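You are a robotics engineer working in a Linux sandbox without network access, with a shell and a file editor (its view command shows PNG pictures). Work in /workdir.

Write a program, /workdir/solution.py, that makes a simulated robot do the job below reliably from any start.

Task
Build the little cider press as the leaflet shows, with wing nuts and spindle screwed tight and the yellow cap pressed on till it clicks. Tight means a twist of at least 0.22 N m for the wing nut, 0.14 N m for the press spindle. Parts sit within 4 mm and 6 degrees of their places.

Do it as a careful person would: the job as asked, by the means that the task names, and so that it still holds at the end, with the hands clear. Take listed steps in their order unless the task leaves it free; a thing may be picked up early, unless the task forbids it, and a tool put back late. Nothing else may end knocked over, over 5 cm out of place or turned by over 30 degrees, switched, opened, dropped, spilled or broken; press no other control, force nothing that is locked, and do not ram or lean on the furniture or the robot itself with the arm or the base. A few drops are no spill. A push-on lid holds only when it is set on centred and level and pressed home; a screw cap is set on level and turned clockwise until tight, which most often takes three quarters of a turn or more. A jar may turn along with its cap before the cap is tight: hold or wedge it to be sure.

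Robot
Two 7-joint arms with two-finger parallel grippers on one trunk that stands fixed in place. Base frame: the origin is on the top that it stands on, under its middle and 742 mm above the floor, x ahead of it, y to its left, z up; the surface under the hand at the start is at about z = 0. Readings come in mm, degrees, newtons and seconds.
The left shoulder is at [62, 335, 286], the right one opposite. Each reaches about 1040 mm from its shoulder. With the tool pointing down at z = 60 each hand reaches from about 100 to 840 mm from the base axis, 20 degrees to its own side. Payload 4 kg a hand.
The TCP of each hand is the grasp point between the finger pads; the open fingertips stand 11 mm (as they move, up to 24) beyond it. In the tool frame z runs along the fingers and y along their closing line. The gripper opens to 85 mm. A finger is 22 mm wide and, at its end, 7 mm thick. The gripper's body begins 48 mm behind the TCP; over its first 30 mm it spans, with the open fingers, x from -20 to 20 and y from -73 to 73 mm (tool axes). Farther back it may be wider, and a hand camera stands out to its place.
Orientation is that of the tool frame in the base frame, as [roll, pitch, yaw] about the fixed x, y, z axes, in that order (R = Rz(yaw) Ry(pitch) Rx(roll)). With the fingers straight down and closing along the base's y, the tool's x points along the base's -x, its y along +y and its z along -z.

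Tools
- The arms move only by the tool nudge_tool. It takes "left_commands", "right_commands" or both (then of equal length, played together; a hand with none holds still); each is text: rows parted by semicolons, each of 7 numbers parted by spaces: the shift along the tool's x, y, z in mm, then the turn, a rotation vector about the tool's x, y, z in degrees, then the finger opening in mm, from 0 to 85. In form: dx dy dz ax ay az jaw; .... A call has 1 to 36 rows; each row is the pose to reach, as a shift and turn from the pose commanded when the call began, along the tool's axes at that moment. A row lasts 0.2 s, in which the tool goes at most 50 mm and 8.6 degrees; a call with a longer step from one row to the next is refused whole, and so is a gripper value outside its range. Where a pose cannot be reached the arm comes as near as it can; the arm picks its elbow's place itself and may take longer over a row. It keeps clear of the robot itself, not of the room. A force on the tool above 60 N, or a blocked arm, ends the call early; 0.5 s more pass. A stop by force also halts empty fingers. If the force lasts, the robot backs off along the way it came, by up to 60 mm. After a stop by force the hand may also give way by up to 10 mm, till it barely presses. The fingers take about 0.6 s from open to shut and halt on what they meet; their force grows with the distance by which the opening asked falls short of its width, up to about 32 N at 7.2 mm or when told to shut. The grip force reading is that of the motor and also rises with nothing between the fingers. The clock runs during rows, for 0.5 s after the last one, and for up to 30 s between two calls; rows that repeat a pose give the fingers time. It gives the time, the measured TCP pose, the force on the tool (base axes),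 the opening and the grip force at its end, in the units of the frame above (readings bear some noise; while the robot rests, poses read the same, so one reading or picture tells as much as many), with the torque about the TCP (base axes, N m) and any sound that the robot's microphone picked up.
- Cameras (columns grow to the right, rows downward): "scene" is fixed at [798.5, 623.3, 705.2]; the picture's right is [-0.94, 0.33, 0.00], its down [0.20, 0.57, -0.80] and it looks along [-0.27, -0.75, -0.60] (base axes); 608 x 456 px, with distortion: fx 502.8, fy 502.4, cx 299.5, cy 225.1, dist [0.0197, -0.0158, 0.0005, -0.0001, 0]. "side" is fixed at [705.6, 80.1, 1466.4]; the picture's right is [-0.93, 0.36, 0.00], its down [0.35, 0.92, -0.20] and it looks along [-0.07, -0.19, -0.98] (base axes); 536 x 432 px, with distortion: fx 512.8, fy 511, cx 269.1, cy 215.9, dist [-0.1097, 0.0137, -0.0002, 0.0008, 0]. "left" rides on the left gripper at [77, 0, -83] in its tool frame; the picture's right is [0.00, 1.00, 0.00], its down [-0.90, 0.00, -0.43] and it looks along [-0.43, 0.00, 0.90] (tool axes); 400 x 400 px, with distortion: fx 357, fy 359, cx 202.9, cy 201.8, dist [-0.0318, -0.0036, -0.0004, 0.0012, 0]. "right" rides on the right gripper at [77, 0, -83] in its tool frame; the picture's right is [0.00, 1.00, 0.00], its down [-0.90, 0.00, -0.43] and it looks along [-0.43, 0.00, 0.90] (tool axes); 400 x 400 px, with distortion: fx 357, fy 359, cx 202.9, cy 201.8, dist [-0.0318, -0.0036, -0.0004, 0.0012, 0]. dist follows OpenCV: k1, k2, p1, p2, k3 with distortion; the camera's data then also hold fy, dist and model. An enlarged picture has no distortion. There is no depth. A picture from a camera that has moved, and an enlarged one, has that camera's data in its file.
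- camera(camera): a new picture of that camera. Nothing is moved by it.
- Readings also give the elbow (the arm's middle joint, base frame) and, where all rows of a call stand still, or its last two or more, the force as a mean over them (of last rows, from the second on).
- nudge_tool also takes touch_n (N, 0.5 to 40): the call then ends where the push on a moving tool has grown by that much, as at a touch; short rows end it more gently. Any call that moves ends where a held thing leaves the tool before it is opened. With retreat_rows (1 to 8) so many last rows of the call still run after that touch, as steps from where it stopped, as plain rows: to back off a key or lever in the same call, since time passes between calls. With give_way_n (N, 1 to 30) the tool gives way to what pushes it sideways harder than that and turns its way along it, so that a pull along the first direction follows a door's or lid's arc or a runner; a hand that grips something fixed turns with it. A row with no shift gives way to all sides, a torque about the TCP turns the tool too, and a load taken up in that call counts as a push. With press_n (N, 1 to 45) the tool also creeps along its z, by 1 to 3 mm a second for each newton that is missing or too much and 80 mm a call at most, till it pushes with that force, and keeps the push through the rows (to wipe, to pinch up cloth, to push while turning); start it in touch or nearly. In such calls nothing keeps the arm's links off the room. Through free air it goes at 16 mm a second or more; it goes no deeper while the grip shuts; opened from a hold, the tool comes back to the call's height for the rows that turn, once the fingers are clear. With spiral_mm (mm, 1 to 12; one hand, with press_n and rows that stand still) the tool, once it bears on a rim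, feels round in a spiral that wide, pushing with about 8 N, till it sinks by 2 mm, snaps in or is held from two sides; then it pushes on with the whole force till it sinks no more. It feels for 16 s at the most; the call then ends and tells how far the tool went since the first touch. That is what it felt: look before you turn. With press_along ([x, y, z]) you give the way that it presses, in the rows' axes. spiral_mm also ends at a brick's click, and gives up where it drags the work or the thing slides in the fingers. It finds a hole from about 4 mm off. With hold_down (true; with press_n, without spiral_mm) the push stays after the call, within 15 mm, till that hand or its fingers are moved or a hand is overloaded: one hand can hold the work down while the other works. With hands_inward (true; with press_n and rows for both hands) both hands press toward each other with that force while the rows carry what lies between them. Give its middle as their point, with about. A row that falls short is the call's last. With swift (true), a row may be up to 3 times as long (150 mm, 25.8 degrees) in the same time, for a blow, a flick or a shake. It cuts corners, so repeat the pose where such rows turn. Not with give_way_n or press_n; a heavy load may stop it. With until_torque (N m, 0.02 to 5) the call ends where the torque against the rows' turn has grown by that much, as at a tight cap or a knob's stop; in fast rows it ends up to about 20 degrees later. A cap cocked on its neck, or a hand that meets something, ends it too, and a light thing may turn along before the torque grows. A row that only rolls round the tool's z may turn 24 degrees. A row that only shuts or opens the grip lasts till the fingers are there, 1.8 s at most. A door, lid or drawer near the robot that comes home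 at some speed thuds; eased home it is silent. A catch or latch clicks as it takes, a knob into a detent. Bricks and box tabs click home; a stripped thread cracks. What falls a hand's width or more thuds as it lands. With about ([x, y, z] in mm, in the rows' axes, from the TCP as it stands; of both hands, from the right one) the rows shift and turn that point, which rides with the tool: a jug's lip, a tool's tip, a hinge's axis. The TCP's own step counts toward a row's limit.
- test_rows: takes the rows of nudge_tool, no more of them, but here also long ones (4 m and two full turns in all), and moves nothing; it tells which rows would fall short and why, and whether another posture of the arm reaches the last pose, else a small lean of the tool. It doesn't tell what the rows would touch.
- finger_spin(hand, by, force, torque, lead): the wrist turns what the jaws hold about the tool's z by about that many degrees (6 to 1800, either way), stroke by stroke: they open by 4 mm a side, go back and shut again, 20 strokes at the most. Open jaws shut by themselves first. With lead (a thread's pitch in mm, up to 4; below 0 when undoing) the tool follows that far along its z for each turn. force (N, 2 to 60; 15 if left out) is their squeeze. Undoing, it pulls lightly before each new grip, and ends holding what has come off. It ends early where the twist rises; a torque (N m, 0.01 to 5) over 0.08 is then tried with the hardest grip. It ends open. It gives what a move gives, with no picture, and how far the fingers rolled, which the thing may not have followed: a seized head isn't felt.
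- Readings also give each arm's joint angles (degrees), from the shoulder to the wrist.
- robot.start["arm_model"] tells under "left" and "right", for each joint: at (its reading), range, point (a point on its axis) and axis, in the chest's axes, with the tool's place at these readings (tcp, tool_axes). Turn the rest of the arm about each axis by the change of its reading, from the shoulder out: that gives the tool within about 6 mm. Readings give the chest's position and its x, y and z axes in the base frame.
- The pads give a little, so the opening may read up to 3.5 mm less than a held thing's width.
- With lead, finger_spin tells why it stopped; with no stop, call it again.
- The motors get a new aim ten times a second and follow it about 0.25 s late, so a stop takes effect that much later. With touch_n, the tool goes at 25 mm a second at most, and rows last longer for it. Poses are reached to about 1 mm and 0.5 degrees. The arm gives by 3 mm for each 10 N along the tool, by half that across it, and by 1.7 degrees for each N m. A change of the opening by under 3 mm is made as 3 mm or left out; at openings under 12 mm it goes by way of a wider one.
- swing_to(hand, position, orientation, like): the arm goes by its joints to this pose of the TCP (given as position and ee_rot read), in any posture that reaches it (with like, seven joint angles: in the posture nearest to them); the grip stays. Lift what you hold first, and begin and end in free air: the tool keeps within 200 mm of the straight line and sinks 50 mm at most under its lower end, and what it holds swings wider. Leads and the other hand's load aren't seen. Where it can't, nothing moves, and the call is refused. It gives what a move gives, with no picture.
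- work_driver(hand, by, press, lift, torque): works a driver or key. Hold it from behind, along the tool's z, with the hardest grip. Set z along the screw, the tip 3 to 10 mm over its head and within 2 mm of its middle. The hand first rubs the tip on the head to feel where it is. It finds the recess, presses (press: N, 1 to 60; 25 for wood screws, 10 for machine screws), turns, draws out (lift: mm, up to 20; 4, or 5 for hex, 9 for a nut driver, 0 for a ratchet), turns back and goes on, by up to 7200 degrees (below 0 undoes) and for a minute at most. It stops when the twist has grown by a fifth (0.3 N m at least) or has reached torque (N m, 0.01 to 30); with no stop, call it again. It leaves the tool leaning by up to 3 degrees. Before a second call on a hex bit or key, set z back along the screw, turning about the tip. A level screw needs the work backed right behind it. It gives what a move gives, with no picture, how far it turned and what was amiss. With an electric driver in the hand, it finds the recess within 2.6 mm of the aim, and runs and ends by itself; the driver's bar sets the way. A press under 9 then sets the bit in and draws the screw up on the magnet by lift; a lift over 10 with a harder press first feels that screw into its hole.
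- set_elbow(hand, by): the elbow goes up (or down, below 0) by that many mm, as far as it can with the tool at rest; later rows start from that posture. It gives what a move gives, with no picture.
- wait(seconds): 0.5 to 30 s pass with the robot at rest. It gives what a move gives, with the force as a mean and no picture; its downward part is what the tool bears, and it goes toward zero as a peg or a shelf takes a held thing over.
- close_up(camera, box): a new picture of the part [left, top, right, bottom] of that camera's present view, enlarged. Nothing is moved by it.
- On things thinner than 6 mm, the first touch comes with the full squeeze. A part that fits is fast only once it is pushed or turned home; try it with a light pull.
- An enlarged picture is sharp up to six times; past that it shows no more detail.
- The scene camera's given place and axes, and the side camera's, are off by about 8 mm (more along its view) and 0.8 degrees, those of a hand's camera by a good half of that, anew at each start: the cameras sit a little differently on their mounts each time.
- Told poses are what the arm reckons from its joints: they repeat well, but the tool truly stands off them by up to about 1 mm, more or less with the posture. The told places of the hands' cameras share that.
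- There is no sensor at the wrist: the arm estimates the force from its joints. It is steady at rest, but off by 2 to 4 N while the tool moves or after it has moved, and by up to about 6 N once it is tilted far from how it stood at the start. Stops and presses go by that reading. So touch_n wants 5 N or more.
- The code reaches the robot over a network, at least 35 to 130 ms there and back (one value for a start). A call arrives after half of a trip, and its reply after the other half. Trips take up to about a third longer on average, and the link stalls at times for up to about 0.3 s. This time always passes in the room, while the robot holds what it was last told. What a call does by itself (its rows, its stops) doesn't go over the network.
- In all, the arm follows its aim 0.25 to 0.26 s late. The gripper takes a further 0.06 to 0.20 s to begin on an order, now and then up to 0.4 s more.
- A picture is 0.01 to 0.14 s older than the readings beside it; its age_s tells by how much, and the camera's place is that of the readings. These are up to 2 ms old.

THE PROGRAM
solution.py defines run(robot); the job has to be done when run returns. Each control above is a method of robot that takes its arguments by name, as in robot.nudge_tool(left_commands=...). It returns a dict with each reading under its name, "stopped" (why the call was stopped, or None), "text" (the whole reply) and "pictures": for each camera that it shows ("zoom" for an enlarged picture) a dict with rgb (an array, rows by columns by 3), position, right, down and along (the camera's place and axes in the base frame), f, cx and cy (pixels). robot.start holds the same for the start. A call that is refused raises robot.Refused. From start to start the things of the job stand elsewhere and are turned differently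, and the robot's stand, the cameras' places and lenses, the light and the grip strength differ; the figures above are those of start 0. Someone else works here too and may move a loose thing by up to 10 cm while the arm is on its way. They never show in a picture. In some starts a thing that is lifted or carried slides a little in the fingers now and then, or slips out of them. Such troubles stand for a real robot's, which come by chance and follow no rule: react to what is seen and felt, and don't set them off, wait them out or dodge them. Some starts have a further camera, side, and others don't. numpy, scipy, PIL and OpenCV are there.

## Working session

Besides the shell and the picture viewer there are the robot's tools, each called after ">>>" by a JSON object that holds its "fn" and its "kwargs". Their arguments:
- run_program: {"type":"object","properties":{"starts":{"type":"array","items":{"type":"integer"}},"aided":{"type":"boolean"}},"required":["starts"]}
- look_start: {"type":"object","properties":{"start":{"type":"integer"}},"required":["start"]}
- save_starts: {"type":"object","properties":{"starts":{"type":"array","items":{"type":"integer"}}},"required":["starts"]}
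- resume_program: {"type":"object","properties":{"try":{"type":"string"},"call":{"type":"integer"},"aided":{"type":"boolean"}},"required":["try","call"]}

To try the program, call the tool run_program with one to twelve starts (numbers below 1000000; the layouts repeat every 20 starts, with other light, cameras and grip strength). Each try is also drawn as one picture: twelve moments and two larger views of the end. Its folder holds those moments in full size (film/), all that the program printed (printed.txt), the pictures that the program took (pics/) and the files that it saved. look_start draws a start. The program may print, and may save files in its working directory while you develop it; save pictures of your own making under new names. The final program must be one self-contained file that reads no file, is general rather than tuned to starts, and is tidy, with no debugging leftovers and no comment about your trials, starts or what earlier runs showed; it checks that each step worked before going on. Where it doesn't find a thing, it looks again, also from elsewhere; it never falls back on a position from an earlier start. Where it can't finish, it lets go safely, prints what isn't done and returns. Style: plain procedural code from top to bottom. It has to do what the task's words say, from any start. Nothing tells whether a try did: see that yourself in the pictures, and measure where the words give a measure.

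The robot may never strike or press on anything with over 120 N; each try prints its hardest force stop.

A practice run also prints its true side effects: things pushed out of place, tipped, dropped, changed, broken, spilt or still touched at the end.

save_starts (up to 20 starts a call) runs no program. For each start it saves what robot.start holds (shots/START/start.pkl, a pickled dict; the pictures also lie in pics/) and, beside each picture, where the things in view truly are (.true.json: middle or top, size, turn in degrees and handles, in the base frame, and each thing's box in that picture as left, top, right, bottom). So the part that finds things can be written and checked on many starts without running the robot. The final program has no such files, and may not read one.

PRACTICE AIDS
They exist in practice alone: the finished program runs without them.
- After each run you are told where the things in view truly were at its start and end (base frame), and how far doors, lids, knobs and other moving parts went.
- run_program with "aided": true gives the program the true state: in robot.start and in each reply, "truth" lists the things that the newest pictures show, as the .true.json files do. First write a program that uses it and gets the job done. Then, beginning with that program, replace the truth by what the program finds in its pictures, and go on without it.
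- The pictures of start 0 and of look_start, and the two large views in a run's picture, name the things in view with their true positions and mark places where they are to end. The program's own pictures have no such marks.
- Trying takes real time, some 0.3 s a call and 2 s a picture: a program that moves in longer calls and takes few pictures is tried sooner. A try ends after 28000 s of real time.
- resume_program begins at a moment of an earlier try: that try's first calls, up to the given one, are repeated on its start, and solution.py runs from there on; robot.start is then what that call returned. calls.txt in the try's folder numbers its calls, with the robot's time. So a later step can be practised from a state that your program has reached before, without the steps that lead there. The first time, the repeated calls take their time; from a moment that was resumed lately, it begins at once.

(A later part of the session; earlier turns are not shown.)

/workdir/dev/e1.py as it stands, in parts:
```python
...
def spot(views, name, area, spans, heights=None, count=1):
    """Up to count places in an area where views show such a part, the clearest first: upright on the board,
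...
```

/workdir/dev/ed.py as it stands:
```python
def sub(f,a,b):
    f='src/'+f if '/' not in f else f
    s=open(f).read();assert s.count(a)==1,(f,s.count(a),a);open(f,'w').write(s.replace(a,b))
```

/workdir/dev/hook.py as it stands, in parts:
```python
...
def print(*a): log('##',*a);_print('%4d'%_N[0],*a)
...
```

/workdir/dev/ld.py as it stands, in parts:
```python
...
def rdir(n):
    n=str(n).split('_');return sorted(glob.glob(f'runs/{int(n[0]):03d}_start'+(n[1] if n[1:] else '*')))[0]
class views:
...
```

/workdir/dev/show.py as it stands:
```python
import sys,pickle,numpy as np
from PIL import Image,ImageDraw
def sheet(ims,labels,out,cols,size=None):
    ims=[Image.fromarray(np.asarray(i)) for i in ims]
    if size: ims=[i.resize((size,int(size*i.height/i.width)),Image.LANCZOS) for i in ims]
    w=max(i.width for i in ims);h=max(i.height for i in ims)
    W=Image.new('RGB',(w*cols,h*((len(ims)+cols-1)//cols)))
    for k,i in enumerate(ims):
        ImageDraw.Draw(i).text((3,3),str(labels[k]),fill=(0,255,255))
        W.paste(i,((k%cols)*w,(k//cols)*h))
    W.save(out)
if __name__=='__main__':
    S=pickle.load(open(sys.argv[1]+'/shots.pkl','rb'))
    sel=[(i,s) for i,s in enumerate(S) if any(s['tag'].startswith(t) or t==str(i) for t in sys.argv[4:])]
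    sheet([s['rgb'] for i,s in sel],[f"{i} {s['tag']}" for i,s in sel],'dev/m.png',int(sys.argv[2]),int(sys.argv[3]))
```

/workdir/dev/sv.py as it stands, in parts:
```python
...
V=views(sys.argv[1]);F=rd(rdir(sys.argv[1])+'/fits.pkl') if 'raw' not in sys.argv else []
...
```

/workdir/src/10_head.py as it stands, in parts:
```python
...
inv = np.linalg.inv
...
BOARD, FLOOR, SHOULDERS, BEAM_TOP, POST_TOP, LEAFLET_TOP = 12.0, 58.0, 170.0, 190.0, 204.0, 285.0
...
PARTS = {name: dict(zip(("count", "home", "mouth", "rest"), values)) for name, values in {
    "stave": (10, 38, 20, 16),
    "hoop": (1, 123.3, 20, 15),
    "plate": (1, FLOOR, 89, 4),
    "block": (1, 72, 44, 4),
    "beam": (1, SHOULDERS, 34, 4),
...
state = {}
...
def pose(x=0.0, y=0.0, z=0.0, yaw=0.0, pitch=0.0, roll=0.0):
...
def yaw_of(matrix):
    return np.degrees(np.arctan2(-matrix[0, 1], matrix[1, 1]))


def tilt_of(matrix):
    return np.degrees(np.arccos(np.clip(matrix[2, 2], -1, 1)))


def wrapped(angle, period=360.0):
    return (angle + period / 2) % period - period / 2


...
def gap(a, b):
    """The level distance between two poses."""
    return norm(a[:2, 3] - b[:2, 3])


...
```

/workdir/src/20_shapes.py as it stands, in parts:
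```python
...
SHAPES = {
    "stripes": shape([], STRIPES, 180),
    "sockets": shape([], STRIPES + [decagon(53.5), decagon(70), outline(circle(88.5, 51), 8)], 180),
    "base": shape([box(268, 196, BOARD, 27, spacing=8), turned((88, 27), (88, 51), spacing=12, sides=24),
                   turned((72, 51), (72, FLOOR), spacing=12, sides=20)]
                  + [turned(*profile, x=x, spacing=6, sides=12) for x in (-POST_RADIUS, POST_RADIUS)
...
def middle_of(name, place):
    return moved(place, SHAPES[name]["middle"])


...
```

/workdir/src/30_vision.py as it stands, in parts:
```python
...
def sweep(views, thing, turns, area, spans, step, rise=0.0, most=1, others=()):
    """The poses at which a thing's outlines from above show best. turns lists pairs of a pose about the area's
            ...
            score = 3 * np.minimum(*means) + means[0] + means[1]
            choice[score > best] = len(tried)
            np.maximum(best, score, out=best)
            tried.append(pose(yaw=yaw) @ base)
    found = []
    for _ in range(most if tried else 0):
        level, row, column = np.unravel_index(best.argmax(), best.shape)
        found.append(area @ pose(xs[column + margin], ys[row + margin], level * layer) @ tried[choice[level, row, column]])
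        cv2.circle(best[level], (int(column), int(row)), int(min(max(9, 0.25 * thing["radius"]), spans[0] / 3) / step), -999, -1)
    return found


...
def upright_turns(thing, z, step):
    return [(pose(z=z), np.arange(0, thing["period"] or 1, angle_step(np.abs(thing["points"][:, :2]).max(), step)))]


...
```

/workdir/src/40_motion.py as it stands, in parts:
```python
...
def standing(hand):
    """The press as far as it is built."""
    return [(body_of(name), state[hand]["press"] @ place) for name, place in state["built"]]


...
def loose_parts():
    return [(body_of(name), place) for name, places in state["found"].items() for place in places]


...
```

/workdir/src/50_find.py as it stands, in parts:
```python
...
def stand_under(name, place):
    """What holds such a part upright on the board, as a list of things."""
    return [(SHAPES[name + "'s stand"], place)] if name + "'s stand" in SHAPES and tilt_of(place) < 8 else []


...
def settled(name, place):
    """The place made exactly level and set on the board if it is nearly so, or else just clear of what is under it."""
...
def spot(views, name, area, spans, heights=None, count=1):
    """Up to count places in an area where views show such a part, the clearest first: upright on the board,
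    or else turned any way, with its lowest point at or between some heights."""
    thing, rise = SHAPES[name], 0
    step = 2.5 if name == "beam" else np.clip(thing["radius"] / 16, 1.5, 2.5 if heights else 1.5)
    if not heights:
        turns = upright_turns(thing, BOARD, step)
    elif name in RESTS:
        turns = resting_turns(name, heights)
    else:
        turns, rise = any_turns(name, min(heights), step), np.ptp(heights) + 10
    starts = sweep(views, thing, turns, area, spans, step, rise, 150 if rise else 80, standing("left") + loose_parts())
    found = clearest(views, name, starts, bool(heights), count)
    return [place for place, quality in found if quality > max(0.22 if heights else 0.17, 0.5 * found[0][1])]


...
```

```bash
cd /workdir && for s in 0 1 2 3 4 5; do echo == $s; grep -E "spot|calibrate" runs/022_start$s/log.txt | head -13 | cut -c1-220; done
```

```text
== 0
  35   51.0 calibrate right True [ 454.5 -145.     0.   -89.9    0.     0. ] [ 1.14 -2.97 -4.91  0.54  0.11 -0.21] 
  63   89.3 calibrate left True [ 454.7 -145.3    0.   -89.8    0.     0. ] [ 1.37  5.29  3.84  0.05  0.47 -0.13] 
  88  129.3 spot beam v[17, 18, 19, 20, 21, 22, 23, 24] 0.94[0, 160, 22, 0] cpu 4
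  88  129.3 spot hoop v[17, 18, 19, 20, 21, 22, 23, 24] 0.95[290, -26, 24, 0] cpu 4
  88  129.3 spot handle v[17, 18, 19, 20, 21, 22, 23, 24] 0.55[-259, 61, 19, 0] cpu 5
  88  129.3 spot plate v[17, 18, 19, 20, 21, 22, 23, 24] 0.65[-230, -45, 41, 0] cpu 6
  88  129.3 spot spindle v[17, 18, 19, 20, 21, 22, 23, 24] 0.43[-200, 151, 60, 0] cpu 6
  88  129.3 spot block v[17, 18, 19, 20, 21, 22, 23, 24] 0.85[-365, -59, 40, 0] cpu 5
  88  129.3 spot cap v[17, 18, 19, 20, 21, 22, 23, 24] 0.75[-389, 61, 20, 0] 0.42[-353, 152, 21, 0] 0.38[-273, 151, 20, 0] cpu 3
  88  129.3 spot nut v[17, 18, 19, 20, 21, 22, 23, 24] 0.30[-349, 151, 23, 0] 0.30[-274, 151, 23, 0] cpu 4
  99  180.3 spot nut v[25, 26, 27] 0.29[-274, 151, 23, 0] 0.26[-349, 151, 23, 0] 
  99  180.3 spot stave v[17, 18, 19, 20, 21, 22, 23, 24] 0.62[293, 103, 65, 0] 0.59[247, 171, 65, 0] 0.58[247, 104, 65, 0] 0.57[293, 171, 65, 0] 0.49[201, 103, 65, 0] 0.43[201, 171, 64, 0] 0.41[338, 103, 64, 0] cpu 4
 115  210.6 spot stave v[28, 29, 30, 31, 32] 0.67[385, 103, 65, 0] 0.64[339, 103, 65, 0] 0.62[385, 171, 65, 0] 0.59[247, 103, 65, 0] 0.59[201, 103, 65, 0] 0.57[293, 171, 65, 0] 0.56[293, 103, 65, 0] 0.54[247, 171, 65, 0]
== 1
  35   54.0 calibrate right True [ 454.  -145.5    0.   -90.     0.     0. ] [-1.37  3.57  2.27  0.31 -0.27 -0.36] 
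  63   93.8 calibrate left True [ 455.5 -144.8    0.   -90.     0.     0. ] [-0.11 -0.71 -2.55 -0.06  0.19  0.31] 
  88  135.0 spot beam v[17, 18, 19, 20, 21, 22, 23, 24] 0.95[0, 159, 22, 0] cpu 4
  88  135.0 spot hoop v[17, 18, 19, 20, 21, 22, 23, 24] 1.04[290, -26, 24, 0] cpu 4
  88  135.0 spot handle v[17, 18, 19, 20, 21, 22, 23, 24] 0.48[-260, 60, 19, 0] 0.25[-298, -42, 19, 0] cpu 5
  88  135.0 spot plate v[17, 18, 19, 20, 21, 22, 23, 24] 0.69[-229, -46, 41, 0] cpu 6
  88  135.0 spot spindle v[17, 18, 19, 20, 21, 22, 23, 24] 0.40[-200, 149, 60, 0] 0.21[-325, -125, 60, 0] cpu 6
  88  135.0 spot block v[17, 18, 19, 20, 21, 22, 23, 24] 0.86[-365, -60, 40, 0] cpu 5
  88  135.0 spot cap v[17, 18, 19, 20, 21, 22, 23, 24] 0.83[-390, 60, 20, 0] cpu 3
  88  135.0 spot nut v[17, 18, 19, 20, 21, 22, 23, 24] 0.42[-350, 150, 23, 0] 0.28[-275, 149, 23, 0] cpu 5
  99  186.4 spot nut v[25, 26, 27] 0.29[-275, 150, 23, 0] 0.20[-350, 150, 23, 0] 
  99  186.4 spot stave v[17, 18, 19, 20, 21, 22, 23, 24] 0.49[201, 103, 65, 0] 0.47[247, 103, 65, 0] 0.47[338, 171, 65, 0] 0.46[246, 170, 65, 0] 0.46[292, 103, 65, 0] 0.45[201, 170, 65, 0] 0.45[293, 170, 65, 0] 0.34[384,
 116  219.2 spot stave v[28, 29, 30, 31, 32] 0.63[201, 102, 65, 0] 0.55[293, 170, 64, 0] 0.55[247, 170, 64, 0] 0.53[293, 102, 64, 0] 0.53[385, 102, 64, 0] 0.51[339, 170, 64, 0] 0.51[247, 102, 64, 0] 0.49[339, 102, 64, 0]
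== 2
  35   54.3 calibrate right True [404.2 -94.7   0.  -90.3   0.    0. ] [5.75 3.43 1.73 0.22 0.21 0.41] 
  63   94.3 calibrate left True [405.1 -94.7   0.  -90.    0.    0. ] [-0.68 -4.34 -8.85  0.1   0.28  0.58] 
  88  135.1 spot beam v[17, 18, 19, 20, 21, 22, 23, 24] 0.88[0, 161, 22, 0] cpu 4
  88  135.1 spot hoop v[17, 18, 19, 20, 21, 22, 23, 24] 0.77[288, -24, 23, 0] cpu 4
  88  135.1 spot handle v[17, 18, 19, 20, 21, 22, 23, 24] 0.53[-260, 60, 19, 0] cpu 5
  88  135.1 spot plate v[17, 18, 19, 20, 21, 22, 23, 24] 0.58[-230, -46, 41, 0] cpu 6
  88  135.1 spot spindle v[17, 18, 19, 20, 21, 22, 23, 24] 0.47[-200, 150, 60, 0] cpu 6
  88  135.1 spot block v[17, 18, 19, 20, 21, 22, 23, 24] 0.89[-365, -60, 40, 0] cpu 4
  88  135.1 spot cap v[17, 18, 19, 20, 21, 22, 23, 24] 0.72[-390, 60, 21, 0] 0.52[-353, 151, 20, 0] cpu 3
  88  135.1 spot nut v[17, 18, 19, 20, 21, 22, 23, 24] 0.17[-275, 150, 23, 0] 0.16[-350, 150, 23, 0] cpu 4
  99  186.6 spot nut v[25, 26, 27] 0.32[-275, 150, 23, 0] 0.25[-350, 150, 23, 0] 
  99  186.6 spot stave v[17, 18, 19, 20, 21, 22, 23, 24] 0.41[383, 105, 64, 0] 0.41[292, 105, 65, 0] 0.39[246, 105, 64, 0] 0.36[199, 103, 65, 0] 0.35[294, 171, 65, 0] 0.34[384, 173, 64, 0] 0.24[258, 167, 64, 0] 0.23[189,
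 116  219.2 spot stave v[28, 29, 30, 31, 32] 0.67[384, 103, 64, 0] 0.59[338, 103, 64, 0] 0.56[246, 172, 64, 0] 0.54[292, 103, 64, 0] 0.53[246, 104, 64, 0] 0.52[199, 104, 65, 0] 0.51[292, 171, 64, 0] 0.50[200, 172, 64, 0]
== 3
  35   52.6 calibrate left True [ 431.8   71.     0.  -135.1    0.     0. ] [ 0.13 -5.11 -4.15 -0.09 -0.6   0.03] 
  63   91.6 calibrate right True [ 432.8   71.2    0.  -135.     0.     0. ] [-1.38 -2.78  2.95  0.32 -0.35 -0.  ] 
  88  129.8 spot beam v[17, 18, 19, 20, 21, 22, 23, 24] 0.86[-2, 160, 22, 0] cpu 4
  88  129.8 spot hoop v[17, 18, 19, 20, 21, 22, 23, 24] 0.99[289, -24, 23, 0] cpu 4
  88  129.8 spot handle v[17, 18, 19, 20, 21, 22, 23, 24] 0.55[-261, 59, 19, 0] cpu 5
  88  129.8 spot plate v[17, 18, 19, 20, 21, 22, 23, 24] 0.61[-231, -47, 41, 0] cpu 6
  88  129.8 spot spindle v[17, 18, 19, 20, 21, 22, 23, 24] 0.44[-201, 149, 60, 0] 0.22[-350, 147, 60, 0] cpu 6
  88  129.8 spot block v[17, 18, 19, 20, 21, 22, 23, 24] 0.88[-366, -61, 40, 0] cpu 5
  88  129.8 spot cap v[17, 18, 19, 20, 21, 22, 23, 24] 0.85[-391, 59, 20, 0] 0.47[-356, 150, 21, 0] cpu 3
  88  129.8 spot nut v[17, 18, 19, 20, 21, 22, 23, 24] 0.29[-276, 149, 23, 0] 0.24[-351, 148, 23, 0] cpu 4
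  99  178.9 spot nut v[25, 26, 27] 0.31[-351, 149, 23, 0] 0.19[-276, 149, 23, 0] 
  99  178.9 spot stave v[17, 18, 19, 20, 21, 22, 23, 24] 0.59[384, 174, 64, 0] 0.55[200, 105, 64, 0] 0.51[246, 105, 65, 0] 0.48[246, 173, 65, 0] 0.47[200, 173, 65, 0] 0.46[384, 106, 64, 0] 0.34[315, 173, 65, 0] cpu 4
 117  214.4 spot stave v[28, 29, 30, 31, 32] 0.64[338, 106, 65, 0] 0.59[200, 106, 65, 0] 0.56[338, 174, 65, 0] 0.56[292, 174, 64, 0] 0.56[384, 174, 65, 0] 0.55[200, 174, 65, 0] 0.54[292, 106, 65, 0] 0.54[246, 106, 65, 0]
== 4
  35   53.5 calibrate left True [ 431.3   71.1    0.  -134.9    0.     0. ] [-5.49 -0.47 -3.63  0.17  0.13 -0.24] 
  63   93.2 calibrate right True [ 430.7   70.4    0.  -135.     0.     0. ] [ 2.19  3.72  6.22 -0.02 -0.38 -0.21] 
  88  131.9 spot beam v[17, 18, 19, 20, 21, 22, 23, 24] 0.89[0, 160, 22, 0] cpu 4
  88  131.9 spot hoop v[17, 18, 19, 20, 21, 22, 23, 24] 0.99[291, -26, 24, 0] cpu 4
  88  131.9 spot handle v[17, 18, 19, 20, 21, 22, 23, 24] 0.59[-260, 61, 19, 0] cpu 5
  88  131.9 spot plate v[17, 18, 19, 20, 21, 22, 23, 24] 0.65[-230, -45, 41, 0] cpu 6
  88  131.9 spot spindle v[17, 18, 19, 20, 21, 22, 23, 24] 0.44[-200, 150, 60, 0] 0.25[-351, 147, 60, 0] cpu 6
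  88  131.9 spot block v[17, 18, 19, 20, 21, 22, 23, 24] 0.90[-365, -60, 40, 0] cpu 5
  88  131.9 spot cap v[17, 18, 19, 20, 21, 22, 23, 24] 0.81[-390, 61, 20, 0] 0.45[-352, 151, 20, 0] cpu 3
  88  131.9 spot nut v[17, 18, 19, 20, 21, 22, 23, 24] 0.29[-350, 150, 23, 0] 0.26[-275, 150, 23, 0] 0.16[355, 262, 23, 0] cpu 5
  99  181.2 spot nut v[25, 26, 27] 0.28[-350, 150, 23, 0] 0.17[-275, 150, 23, 0] 
  99  181.2 spot stave v[17, 18, 19, 20, 21, 22, 23, 24] 0.58[387, 171, 64, 0] 0.51[202, 103, 65, 0] 0.51[248, 103, 65, 0] 0.47[386, 103, 64, 0] 0.45[202, 171, 65, 0] 0.41[248, 171, 65, 0] 0.30[317, 179, 65, 0] cpu 4
 117  216.8 spot stave v[28, 29, 30, 31, 32] 0.58[202, 104, 65, 0] 0.58[340, 104, 65, 0] 0.57[202, 172, 65, 0] 0.55[340, 171, 65, 0] 0.53[294, 104, 65, 0] 0.50[294, 171, 65, 0] 0.50[248, 104, 65, 0] 0.48[248, 172, 65, 0]
== 5
  35   52.2 calibrate left True [ 431.1   71.3    0.  -135.1    0.     0. ] [-1.86  3.02  0.61  0.14  0.25  0.37] 
  63   91.4 calibrate right True [ 430.9   70.8    0.  -135.1    0.     0. ] [ 0.03  2.82 -0.65  0.02  0.25  0.72] 
  88  128.8 spot beam v[17, 18, 19, 20, 21, 22, 23, 24] 0.95[0, 160, 22, 0] cpu 4
  88  128.8 spot hoop v[17, 18, 19, 20, 21, 22, 23, 24] 0.99[290, -25, 24, 0] cpu 4
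  88  128.8 spot handle v[17, 18, 19, 20, 21, 22, 23, 24] 0.57[-260, 59, 19, 0] cpu 5
  88  128.8 spot plate v[17, 18, 19, 20, 21, 22, 23, 24] 0.64[-230, -46, 41, 0] cpu 6
  88  128.8 spot spindle v[17, 18, 19, 20, 21, 22, 23, 24] 0.44[-201, 150, 60, 0] 0.22[-351, 147, 60, 0] cpu 6
  88  128.8 spot block v[17, 18, 19, 20, 21, 22, 23, 24] 0.94[-365, -61, 40, 0] cpu 4
  88  128.8 spot cap v[17, 18, 19, 20, 21, 22, 23, 24] 0.83[-391, 59, 21, 0] 0.50[-354, 150, 20, 0] cpu 3
  88  128.8 spot nut v[17, 18, 19, 20, 21, 22, 23, 24] 0.28[-350, 149, 23, 0] 0.25[-276, 149, 23, 0] cpu 5
  99  177.7 spot nut v[25, 26, 27] 0.21[-350, 149, 23, 0] 0.20[-275, 149, 23, 0] 
  99  177.7 spot stave v[17, 18, 19, 20, 21, 22, 23, 24] 0.51[201, 104, 64, 0] 0.50[385, 105, 64, 0] 0.50[385, 172, 64, 0] 0.49[247, 104, 65, 0] 0.49[247, 171, 64, 0] 0.38[201, 172, 64, 0] 0.27[327, 105, 65, 0] 0.27[362,
 116  209.1 spot stave v[28, 29, 30, 31, 32] 0.63[385, 104, 65, 0] 0.58[201, 173, 65, 0] 0.56[339, 105, 64, 0] 0.54[247, 105, 65, 0] 0.52[339, 172, 64, 0] 0.52[201, 105, 64, 0] 0.50[293, 105, 65, 0] 0.48[293, 173, 64, 0]
```

```bash
cd /workdir && cat dev/t15.py dev/t16.py dev/sv.py; ls runs/022_start*/state_*.pkl | head -50
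```

```text
from ld import *
def leaf(w,h,lean,z0=0):
    s,c=np.sin(np.radians(lean)),np.cos(np.radians(lean))
    return shape([],[outline(np.array([[w/2,0,z0],[-w/2,0,z0],[-w/2,-h*s,z0+h*c],[w/2,-h*s,z0+h*c]]),8)])
ims=[];lab=[]
for run,stn,guess in(('22_0',115,(-160,-178,1.5)),('22_1',116,(-200,-168,.5)),('22_2',127,(-125,-151,-.5))):
    V=views(run);st=pickle.load(open(rdir(run)+'/state_%d.pkl'%stn,'rb'));P=st['left']['press'];G=P@pose(guess[0],guess[1],0,guess[2]);th=leaf(420,297,28)
    c=[]
    for i in range(17,min(len(V),340)):
        v=V[i]
        if v['by'].startswith(('search','survey')): c.append((len(visible_edges(th,G,v)),i))
    ids=[i for _,i in sorted(c)[::-1][:10]];VV=[V[i] for i in ids]
    R,q=fit(VV,th,G,(8,8,.1,.1,.1,2),(12,8,5,3));par=np.array([420,297,28,0.])
    for reach in(6,4,2.5):
        M=[edge_matches(v,leaf(*par),R,reach) for v in VV];p0=par.copy()
        def err(x):
            out=[]
            for v,(pts,px,n,w) in zip(VV,M):
                u=pts[:,0]/p0[0];t=-pts[:,1]/np.sin(np.radians(p0[2]))/p0[1]
                q=np.c_[u*x[0],-t*x[1]*np.sin(np.radians(x[2])),x[3]+t*x[1]*np.cos(np.radians(x[2]))]
                out.append(misfit(v,R@pose(x[4],x[5],0,x[6]),(q,px,n,w)))
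            return np.concatenate(out)
        x=least_squares(err,np.r_[par,0,0,0],loss='soft_l1').x;par=x[:4];R=R@pose(x[4],x[5],0,x[6])
    print(run,ids,par,P6(inv(P)@R),match_quality(VV,leaf(*par),R))
    for v in VV[:4]: ims.append(draw(v,leaf(*par),R));lab.append(str(v['n']))
sheet(ims,lab,'dev/m.png',6,260)
from ld import *
from scipy.optimize import minimize
F=rd(rdir('22_4')+'/fits.pkl');V=views('22_4');cases=[]
for ids in([199,200,201],[140,141,142],[149,150,151]):
    f=max((f for f in F if f['views']==ids and f['name']=='nut'),key=lambda f:f['q']);cases.append(([V[i] for i in ids],f['place']))
def nut(p):
    r,h,hole,t,z0,x1,z1,x2,z2,x3,z3,z4=p
    w=lambda s:solid([[s*x,y,z] for x,z in((9,z0),(x1,z1),(x2,z2),(x3,z3),(9,z4)) for y in(-t,t)],2)
    return shape([turned((r,0),(r,h)),w(1),w(-1)],[outline(circle(hole,h))],180)
p=np.array([10,11,5.3,1.7,1,20,8,22,22,16,22,11.])
def score(p,refit=False):
    th=nut(p);out=[]
    for k,(vs,P) in enumerate(cases):
        if refit: P=fit(vs,th,P,(1,1,1,2,2,2),(1.2,.8,.5))[0];cases[k]=(vs,P)
        out.append(np.mean([agreement(v,P[None],visible_edges(th,P,v),2.0).mean() for v in vs]))
    return np.array(out)
for it in range(4):
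    b=score(p,True).mean()
    for i in range(len(p)):
        for d in(-2,2,-1,1,-.5,.5,-.25,.25) if i>3 else (-.3,.3,-.15,.15):
            q=p.copy();q[i]+=d;s=score(q).mean()
            if s>b+.001: b,p=s,q
    print(p,score(p),[round(fit(vs,nut(p),P,(3,3,3,5,5,5),(3,2,1.2))[1],2) for vs,P in cases],P6(cases[0][1]))
sheet([draw(v,nut(p),P) for vs,P in cases[:2] for v in vs],['']*6,'dev/m.png',3,400)
# sv.py RUN cols size n n n-m ... : views with the last fits drawn
from ld import *
V=views(sys.argv[1]);F=rd(rdir(sys.argv[1])+'/fits.pkl') if 'raw' not in sys.argv else []
ids=[]
for a in sys.argv[4:]:
    if a=='raw': F=[];continue
    a=a.split('-');ids+=range(int(a[0]),min(len(V),int(a[-1])+1))
ims=[];lab=[]
for i in ids:
    v=V[i];im=v['rgb'].copy();l=str(i);best={}
    for f in F:
        if i in f['views'] and (f['name'] not in best or len(f['views'])>len(best[f['name']]['views']) or f['q']>best[f['name']]['q']): best[f['name']]=f
    for f,c in zip(best.values(),[(0,255,255),(0,255,0),(255,0,255),(255,255,0)]*5):
        if f['name'] in SHAPES: draw(dict(v,pose=f['cams'][f['views'].index(i)]),SHAPES[f['name']],f['place'],im,c);l+=' %s %.2f'%(f['name'],f['q'])
    ims.append(im);lab.append(l)
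sheet(ims,lab,'dev/m.png',int(sys.argv[2]),int(sys.argv[3]))
runs/022_start0/state_1140.pkl
runs/022_start0/state_115.pkl
runs/022_start0/state_146.pkl
runs/022_start0/state_1697.pkl
runs/022_start0/state_1804.pkl
runs/022_start0/state_1945.pkl
runs/022_start0/state_2478.pkl
runs/022_start0/state_3037.pkl
runs/022_start0/state_3542.pkl
runs/022_start0/state_4094.pkl
runs/022_start0/state_4578.pkl
runs/022_start0/state_5089.pkl
runs/022_start0/state_511.pkl
runs/022_start0/state_5616.pkl
runs/022_start0/state_6137.pkl
runs/022_start0/state_6600.pkl
runs/022_start1/state_1052.pkl
runs/022_start1/state_1107.pkl
runs/022_start1/state_116.pkl
runs/022_start1/state_1162.pkl
runs/022_start1/state_1218.pkl
runs/022_start1/state_127.pkl
runs/022_start1/state_1278.pkl
runs/022_start1/state_1334.pkl
runs/022_start1/state_1344.pkl
runs/022_start1/state_1375.pkl
runs/022_start1/state_1420.pkl
runs/022_start1/state_1424.pkl
runs/022_start1/state_1434.pkl
runs/022_start1/state_1979.pkl
runs/022_start1/state_2589.pkl
runs/022_start1/state_602.pkl
runs/022_start1/state_613.pkl
runs/022_start1/state_667.pkl
runs/022_start1/state_724.pkl
runs/022_start1/state_780.pkl
runs/022_start1/state_834.pkl
runs/022_start1/state_888.pkl
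runs/022_start1/state_943.pkl
runs/022_start1/state_996.pkl
runs/022_start2/state_1096.pkl
runs/022_start2/state_116.pkl
runs/022_start2/state_127.pkl
runs/022_start2/state_1350.pkl
runs/022_start2/state_1607.pkl
runs/022_start2/state_174.pkl
runs/022_start2/state_184.pkl
runs/022_start2/state_1863.pkl
runs/022_start2/state_2088.pkl
runs/022_start2/state_2336.pkl
```

```bash
cd /workdir && cat > dev/t17.py <<'EOF'
from ld import *
import ld,os
J=[];_j=judged
def judged(*a): r=_j(*a);J.append(r);return r
ld.__dict__['judged']=judged
def M(n,P): return np.r_[middle_of(n,inv(state['left']['press'])@P),tilt_of(P),yaw_of(inv(state['left']['press'])@P)].round().astype(int).tolist()
def load(n,call=None):
    if call is None: call=min(int(f.split('_')[-1][:-4]) for f in glob.glob(rdir(n)+'/state_*.pkl'))
    state.clear();state.update(pickle.load(open(rdir(n)+f'/state_{call}.pkl','rb')));state.setdefault('searches',0)
def sp(vs,name,*a,**k):
    t=time.time();r=spot(vs,name,*a,**k)
    print(name,[v['n'] for v in vs][:1],' '.join('%.2f%s'%([q for Q,q in J if Q is P][0],M(name,P)) for P in r),'%.0fs'%(time.time()-t),flush=True);return r
if __name__=='__main__':
  for n in sys.argv[1:]:
    load(n);V=views(n);state['found']={k:[] for k in PARTS};state['stands']=[];press=state['left']['press'];print('==',n)
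    for name in sorted(PARTS, key=lambda name: (PARTS[name]["count"], -SHAPES[name]["radius"])):
        count = PARTS[name]["count"]
        places = sp(V[17:25], name, press @ pose(y=60), (480, 210), count=count)
        if count > 1 and places:
            group = np.mean([middle_of(name, place) for place in places if gap(place, places[0]) < 200], axis=0)
            places = sp(V[25:28] if name=='nut' else V[28:33], name, pose(*group[:2]), (150, 150), count=count) or places
        state["found"][name] = sorted((settled(name, place) for place in places), key=lambda place: gap(place, press))
        state["stands"] += [stand for place in state["found"][name] for stand in stand_under(name, place)]
EOF
(timeout 550 python3 dev/t17.py 22_0 22_2 22_4 > /tmp/a.txt 2>&1 & timeout 550 python3 dev/t17.py 22_1 22_3 22_5 > /tmp/b.txt 2>&1; wait; cut -c1-330 /tmp/a.txt /tmp/b.txt)
```

```text
== 22_0
beam [17] 0.94[0, 160, 22, 0, 180] 3s
hoop [17] 0.95[290, -26, 24, 0, -3] 5s
handle [17] 0.55[-259, 61, 19, 0, 180] 7s
plate [17] 0.65[-230, -45, 41, 0, -4] 9s
spindle [17] 0.43[-200, 151, 60, 0, -2] 10s
block [17] 0.85[-365, -59, 40, 0, 180] 7s
cap [17] 0.75[-389, 61, 20, 0, -1] 5s
nut [17] 0.53[-349, 151, 23, 0, 178] 0.49[-274, 151, 23, 0, 179] 6s
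nut [25] 0.63[-349, 151, 23, 0, 180] 0.60[-274, 151, 23, 0, -1] 4s
stave [17] 0.62[293, 103, 65, 0, 89] 0.59[247, 171, 65, 0, 89] 0.58[247, 104, 65, 0, 90] 0.57[293, 171, 65, 0, 88] 0.49[201, 103, 65, 0, 89] 0.46[201, 171, 64, 0, 90] 0.41[338, 103, 64, 0, 91] 0.35[385, 171, 64, 0, 90] 5s
stave [28] 0.64[339, 103, 65, 0, 91] 0.62[385, 171, 65, 0, 90] 0.60[247, 103, 65, 0, 90] 0.59[201, 103, 65, 0, 90] 0.57[293, 171, 65, 0, 90] 0.56[293, 103, 65, 0, 90] 0.55[247, 171, 65, 0, 90] 0.54[339, 171, 65, 0, 90] 0.50[201, 171, 65, 0, 90] 0.37[387, 104, 64, 0, 100] 4s
== 22_2
beam [17] 0.89[0, 161, 22, 0, -180] 4s
hoop [17] 0.77[288, -24, 23, 0, 4] 6s
handle [17] 0.53[-260, 60, 19, 0, 180] 6s
plate [17] 0.60[-230, -46, 41, 0, -9] 8s
spindle [17] 0.47[-200, 150, 60, 0, 7] 9s
block [17] 0.89[-365, -60, 40, 0, 180] 6s
cap [17] 0.72[-390, 60, 21, 0, 3] 4s
nut [17] 0.46[-275, 150, 23, 0, 179] 0.44[-350, 150, 23, 0, -179] 8s
nut [25] 0.63[-275, 150, 23, 0, 0] 0.61[-350, 150, 23, 0, -180] 3s
stave [17] 0.42[246, 104, 64, 0, 92] 0.41[383, 105, 64, 0, 85] 0.41[292, 105, 65, 0, 92] 0.37[200, 104, 65, 0, 89] 0.35[294, 171, 65, 0, 85] 0.34[384, 173, 64, 0, 96] 0.24[258, 167, 64, 0, 88] 0.23[189, 167, 64, 0, 94] 0.22[362, 174, 64, 0, -1] 0.21[353, 111, 65, 0, 91] 6s
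stave [28] 0.67[384, 103, 64, 0, 91] 0.59[338, 103, 64, 0, 90] 0.57[246, 172, 64, 0, 90] 0.55[292, 103, 64, 0, 90] 0.54[245, 104, 64, 0, 90] 0.53[199, 104, 64, 0, 90] 0.50[292, 171, 64, 0, 90] 0.50[200, 172, 64, 0, 90] 0.50[385, 171, 64, 0, 90] 0.49[338, 171, 64, 0, 90] 4s
== 22_4
beam [17] 0.90[1, 160, 22, 0, 0] 4s
hoop [17] 0.99[291, -26, 24, 0, 1] 5s
handle [17] 0.59[-260, 61, 19, 0, 180] 6s
plate [17] 0.66[-230, -45, 41, 0, 9] 9s
spindle [17] 0.46[-200, 150, 60, 0, 5] 9s
block [17] 0.90[-365, -60, 40, 0, 0] 5s
cap [17] 0.81[-390, 61, 20, 0, 0] 3s
nut [17] 0.42[-275, 150, 23, 0, -178] 0.41[-350, 151, 23, 0, 180] 9s
nut [25] 0.59[-350, 150, 23, 0, 180] 0.53[-275, 150, 23, 0, 0] 3s
stave [17] 0.58[387, 171, 64, 0, 90] 0.51[202, 103, 65, 0, 90] 0.51[248, 103, 65, 0, 90] 0.47[386, 103, 64, 0, 89] 0.45[202, 171, 65, 0, 91] 0.42[248, 171, 65, 0, 89] 0.30[318, 179, 64, 0, -2] 6s
stave [28] 0.59[202, 104, 65, 0, -90] 0.58[340, 104, 65, 0, -89] 0.57[202, 172, 65, 0, -90] 0.55[340, 171, 65, 0, -91] 0.53[294, 172, 65, 0, -91] 0.53[294, 104, 65, 0, -90] 0.50[248, 104, 65, 0, -90] 0.49[248, 172, 65, 0, -89] 0.44[387, 103, 65, 0, -94] 3s
== 22_1
beam [17] 0.95[0, 159, 22, 0, 180] 3s
hoop [17] 1.04[290, -26, 24, 0, -1] 5s
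handle [17] 0.48[-260, 60, 19, 0, 0] 7s
plate [17] 0.69[-229, -46, 41, 0, 4] 9s
spindle [17] 0.40[-200, 149, 60, 0, -8] 9s
block [17] 0.86[-365, -60, 40, 0, 179] 5s
cap [17] 0.83[-390, 60, 20, 0, -1] 5s
nut [17] 0.43[-350, 150, 23, 0, 177] 0.34[-275, 150, 23, 0, 175] 9s
nut [25] 0.64[-275, 150, 23, 0, 0] 0.58[-350, 150, 23, 0, 1] 3s
stave [17] 0.50[201, 103, 65, 0, 90] 0.49[247, 170, 65, 0, 89] 0.48[247, 103, 65, 0, 90] 0.47[338, 171, 65, 0, 88] 0.46[292, 103, 65, 0, 89] 0.45[201, 170, 65, 0, 90] 0.45[292, 170, 65, 0, 90] 0.34[384, 103, 65, 0, 90] 6s
stave [28] 0.63[201, 102, 65, 0, 89] 0.55[293, 170, 64, 0, 91] 0.55[247, 170, 64, 0, 90] 0.53[293, 102, 64, 0, 90] 0.53[385, 102, 64, 0, 91] 0.51[339, 170, 64, 0, 91] 0.51[247, 102, 64, 0, 90] 0.49[339, 102, 64, 0, 90] 0.48[200, 170, 65, 0, 90] 0.43[385, 171, 64, 0, 90] 4s
== 22_3
beam [17] 0.86[-2, 160, 22, 0, -180] 4s
hoop [17] 0.99[289, -24, 23, 0, 0] 5s
handle [17] 0.55[-261, 59, 19, 0, 0] 9s
plate [17] 0.61[-231, -47, 41, 0, -3] 7s
spindle [17] 0.46[-201, 149, 60, 0, 95] 9s
block [17] 0.88[-366, -61, 40, 0, 0] 6s
cap [17] 0.85[-391, 59, 20, 0, -1] 4s
nut [17] 0.40[-276, 149, 23, 0, 179] 0.39[-351, 149, 23, 0, 179] 9s
nut [25] 0.57[-350, 149, 23, 0, 180] 0.51[-275, 149, 23, 0, 1] 4s
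stave [17] 0.59[384, 174, 64, 0, 92] 0.55[200, 105, 64, 0, 91] 0.52[246, 105, 65, 0, 90] 0.51[246, 173, 65, 0, 90] 0.47[200, 173, 65, 0, 91] 0.46[384, 106, 64, 0, 89] 0.34[315, 173, 65, 0, 0] 5s
stave [28] 0.64[338, 106, 65, 0, -90] 0.61[200, 106, 65, 0, -90] 0.60[384, 106, 65, 0, -91] 0.57[338, 174, 65, 0, -91] 0.56[200, 174, 65, 0, -90] 0.56[292, 174, 64, 0, -90] 0.56[384, 174, 65, 0, -90] 0.54[292, 106, 65, 0, -90] 0.54[246, 106, 65, 0, -89] 0.53[246, 174, 65, 0, -89] 4s
== 22_5
beam [17] 0.96[0, 160, 22, 0, 0] 4s
hoop [17] 0.99[290, -25, 24, 0, 2] 5s
handle [17] 0.57[-260, 59, 19, 0, 0] 7s
plate [17] 0.65[-230, -46, 41, 0, -1] 8s
spindle [17] 0.44[-201, 150, 60, 0, 89] 9s
block [17] 0.94[-365, -61, 40, 0, -180] 5s
cap [17] 0.83[-391, 59, 21, 0, 3] 4s
nut [17] 0.45[-275, 150, 23, 0, 179] 0.44[-350, 149, 23, 0, 180] 8s
nut [25] 0.58[-350, 149, 23, 0, -180] 0.51[-275, 149, 23, 0, 1] 3s
stave [17] 0.51[385, 105, 64, 0, 89] 0.51[201, 104, 64, 0, 91] 0.50[247, 171, 64, 0, 90] 0.50[385, 172, 64, 0, 89] 0.50[247, 104, 65, 0, 90] 0.38[201, 172, 64, 0, 91] 0.27[362, 167, 65, 0, 7] 0.27[327, 105, 65, 0, 90] 0.27[269, 171, 65, 0, -3] 0.26[315, 180, 64, 0, 0] 5s
stave [28] 0.64[385, 104, 65, 0, -90] 0.58[201, 173, 65, 0, -90] 0.56[339, 105, 64, 0, -89] 0.54[200, 105, 64, 0, -90] 0.54[247, 105, 65, 0, -90] 0.53[339, 172, 64, 0, -91] 0.50[293, 105, 65, 0, -90] 0.50[385, 173, 64, 0, -90] 0.49[293, 173, 64, 0, -90] 0.47[247, 173, 64, 0, -91] 3s
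```

```bash
cd /workdir && cat > dev/t18.py <<'EOF'
from t17 import *
for n in('22_4','22_0'):
    load(n);V=views(n);press=state['left']['press'];old=state['found']['stave'];print([M('stave',P) for P in old]);state['found']['stave']=[];state['stands']=[s for s in state['stands'] if s[0] is not SHAPES["stave's stand"]]
    for x,y in((386,171),(386,103),(340,103)):
        T=press@pose(x,y,BOARD,90);print(n,x,y,[(M('stave',p),round(q,2)) for p,q in [_j(V[28:33],'stave',T,(3,3,.1,.1,.1,6))]] if 0 else [(M('stave',p),round(q,2)) for p,q in [judged(V[28:33],'stave',T,(3,3,.1,.1,.1,6))]])
    th=SHAPES['stave'];area=pose(*(press@pose(290,137))[:2,3])
    S=sweep(V[28:33],th,upright_turns(th,BOARD,1.5),area,(150,150),1.5,0,80,standing('left')+loose_parts())
    print([(i,M('stave',P)) for i,P in enumerate(S) if M('stave',P)[0]>370])
EOF
timeout 300 python3 dev/t18.py; timeout 100 python3 dev/sv.py 22_4 5 300 raw 28-32
```

```text
[[202, 104, 64, 0, -90], [202, 172, 64, 0, -90], [248, 104, 64, 0, -90], [248, 172, 64, 0, -90], [294, 104, 64, 0, -90], [294, 171, 64, 0, -92], [340, 104, 64, 0, -90], [340, 171, 64, 0, -91], [388, 103, 64, 0, -98]]
22_4 386 171 [([386, 171, 65, 0, 89], np.float64(0.51))]
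22_4 386 103 [([386, 103, 65, 0, 89], np.float64(0.51))]
22_4 340 103 [([340, 104, 65, 0, 91], np.float64(0.58))]
[(6, [375, 173, 64, 0, -96]), (8, [376, 104, 64, 0, -96]), (14, [406, 227, 64, 0, -96]), (18, [394, 220, 64, 0, -174]), (35, [421, 65, 64, 0, 135]), (37, [390, 103, 64, 0, -88]), (43, [378, 227, 64, 0, -88]), (49, [409, 71, 64, 0, -79]), (54, [416, 83, 64, 0, -156]), (58, [413, 215, 64, 0, 161]), (65, [421, 103, 64, 0, -174]), (67, [389, 174, 64, 0, -79]), (74, [374, 85, 64, 0, 161])]
[[201, 103, 64, 0, 89], [201, 171, 64, 0, 90], [247, 103, 64, 0, 90], [247, 171, 64, 0, 90], [293, 103, 64, 0, 90], [293, 171, 64, 0, 90], [339, 103, 64, 0, 91], [339, 171, 64, 0, 90], [385, 103, 64, 0, 91], [385, 171, 64, 0, 90]]
22_0 386 171 [([385, 171, 65, 0, 90], np.float64(0.62))]
22_0 386 103 [([385, 103, 65, 0, 91], np.float64(0.67))]
22_0 340 103 [([339, 103, 65, 0, 91], np.float64(0.64))]
[(7, [384, 104, 64, 0, 90]), (8, [385, 171, 64, 0, 90]), (30, [383, 150, 64, 0, 176]), (51, [383, 123, 64, 0, 167]), (58, [374, 237, 64, 0, 90]), (60, [395, 159, 64, 0, -107]), (63, [375, 72, 64, 0, 90])]
```

View /workdir/dev/m.png

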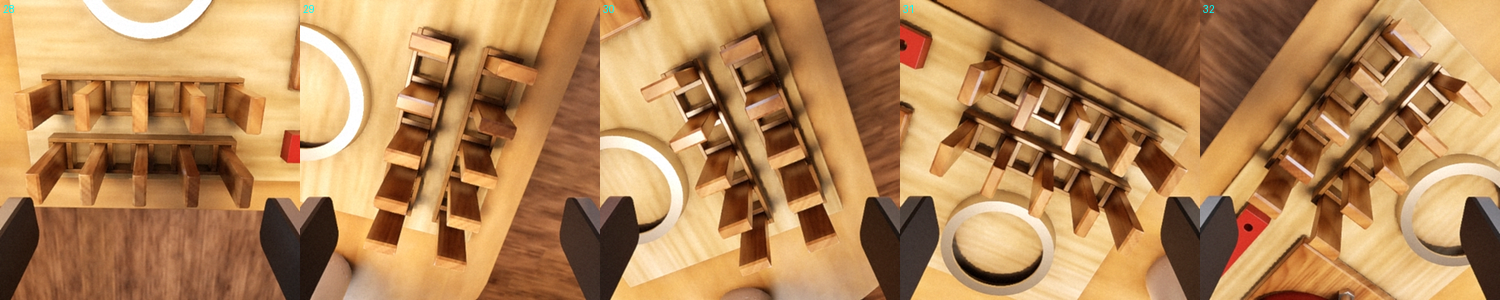

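```bash
cd /workdir && cat > dev/e2.py <<'EOF'
from ed import sub
sub('src/30_vision.py','''int(min(max(9, 0.25 * thing["radius"]), spans[0] / 3) / step), -999, -1)''','''int(min(max(9, 0.25 * thing["radius"]) if rise else 6.5, spans[0] / 3) / step), -999, -1)''')
sub('src/50_find.py','''150 if rise else 80,''','''150 if rise else 70 + 8 * count,''')
EOF
PYTHONPATH=dev python3 dev/e2.py; cat > dev/t18.py <<'EOF'
from t17 import *
for n in sys.argv[1:]:
    load(n);V=views(n);press=state['left']['press'];state['found']['stave']=[];state['stands']=[s for s in state['stands'] if s[0] is not SHAPES["stave's stand"]]
    for c in((290,137),(262,120),(320,150)):
        t=time.time();r=spot(V[28:33],'stave',pose(*(press@pose(*c))[:2,3]),(150,150),count=10);m=np.array([M('stave',P) for P in r])
        T=np.array(TRUE['stave']);d=cdist(T,m[:,:2]).min(axis=1)
        print(n,len(r),'maxd %.1f'%d.max(),'yaw',np.abs(wrapped(m[:,4]-90,180)).max(),'minq %.2f'%min([q for Q,q in J if Q is P][0] for P in r),'%.0fs'%(time.time()-t),flush=True)
EOF
(timeout 550 python3 dev/t18.py 22_0 22_2 22_4 > /tmp/a.txt 2>&1 & timeout 550 python3 dev/t18.py 22_1 22_3 22_5 > /tmp/b.txt 2>&1; wait; cut -c1-330 /tmp/a.txt /tmp/b.txt); grep -n "sweep(" src/*.py | cut -c1-200
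```

```text
22_0 10 maxd 1.0 yaw 1.0 minq 0.50 7s
22_0 10 maxd 1.0 yaw 1.0 minq 0.50 6s
22_0 10 maxd 1.0 yaw 1.0 minq 0.50 6s
22_2 10 maxd 2.0 yaw 1.0 minq 0.49 6s
22_2 10 maxd 2.0 yaw 1.0 minq 0.49 6s
22_2 10 maxd 2.0 yaw 1.0 minq 0.49 6s
22_4 10 maxd 1.4 yaw 1.0 minq 0.49 6s
22_4 10 maxd 1.4 yaw 1.0 minq 0.49 5s
22_4 10 maxd 1.4 yaw 9.0 minq 0.36 5s
22_1 10 maxd 2.0 yaw 1.0 minq 0.43 7s
22_1 10 maxd 2.2 yaw 1.0 minq 0.43 6s
22_1 10 maxd 2.0 yaw 1.0 minq 0.43 6s
22_3 10 maxd 2.2 yaw 1.0 minq 0.53 6s
22_3 10 maxd 2.2 yaw 1.0 minq 0.53 6s
22_3 10 maxd 2.2 yaw 1.0 minq 0.53 6s
22_5 10 maxd 1.0 yaw 1.0 minq 0.47 5s
22_5 10 maxd 1.0 yaw 1.0 minq 0.47 6s
22_5 10 maxd 1.0 yaw 1.0 minq 0.47 5s
src/30_vision.py:155:def sweep(views, thing, turns, area, spans, step, rise=0.0, most=1, others=()):
src/50_find.py:17:            for place in sweep([view], thing, upright_turns(thing, 0, 3), pose(450), (450, 450), 3, most=4):
src/50_find.py:29:    starts = sweep(views, thing, upright_turns(thing, 0, 1.5), pose(*guess[:2, 3]), (150, 150), 1.5, most=2)
src/50_find.py:60:        rough = sweep([view], SHAPES["sockets"], [(np.eye(4), np.arange(-3, 3.1, 1))], press, (14, 14), 0.7)[0]
src/50_find.py:157:    starts = sweep(views, thing, turns, area, spans, step, rise, 150 if rise else 70 + 8 * count, standing("left") + loose_parts())
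src/50_find.py:167:    starts = sweep(views, thing, [(np.eye(4), np.arange(-40, 41))], area, (180, 110), 4, most=3)
src/50_find.py:205:        starts += sweep(views, thing, turns, pose(*middle_of(name, guess)[:2]), (12, 12), step, 12, 30, standing(hand))
src/50_find.py:250:    starts = [guess] + sweep(views, thing, [(inv(area) @ guess, yaws)], area, (14, 14), 0.7, most=2)
```

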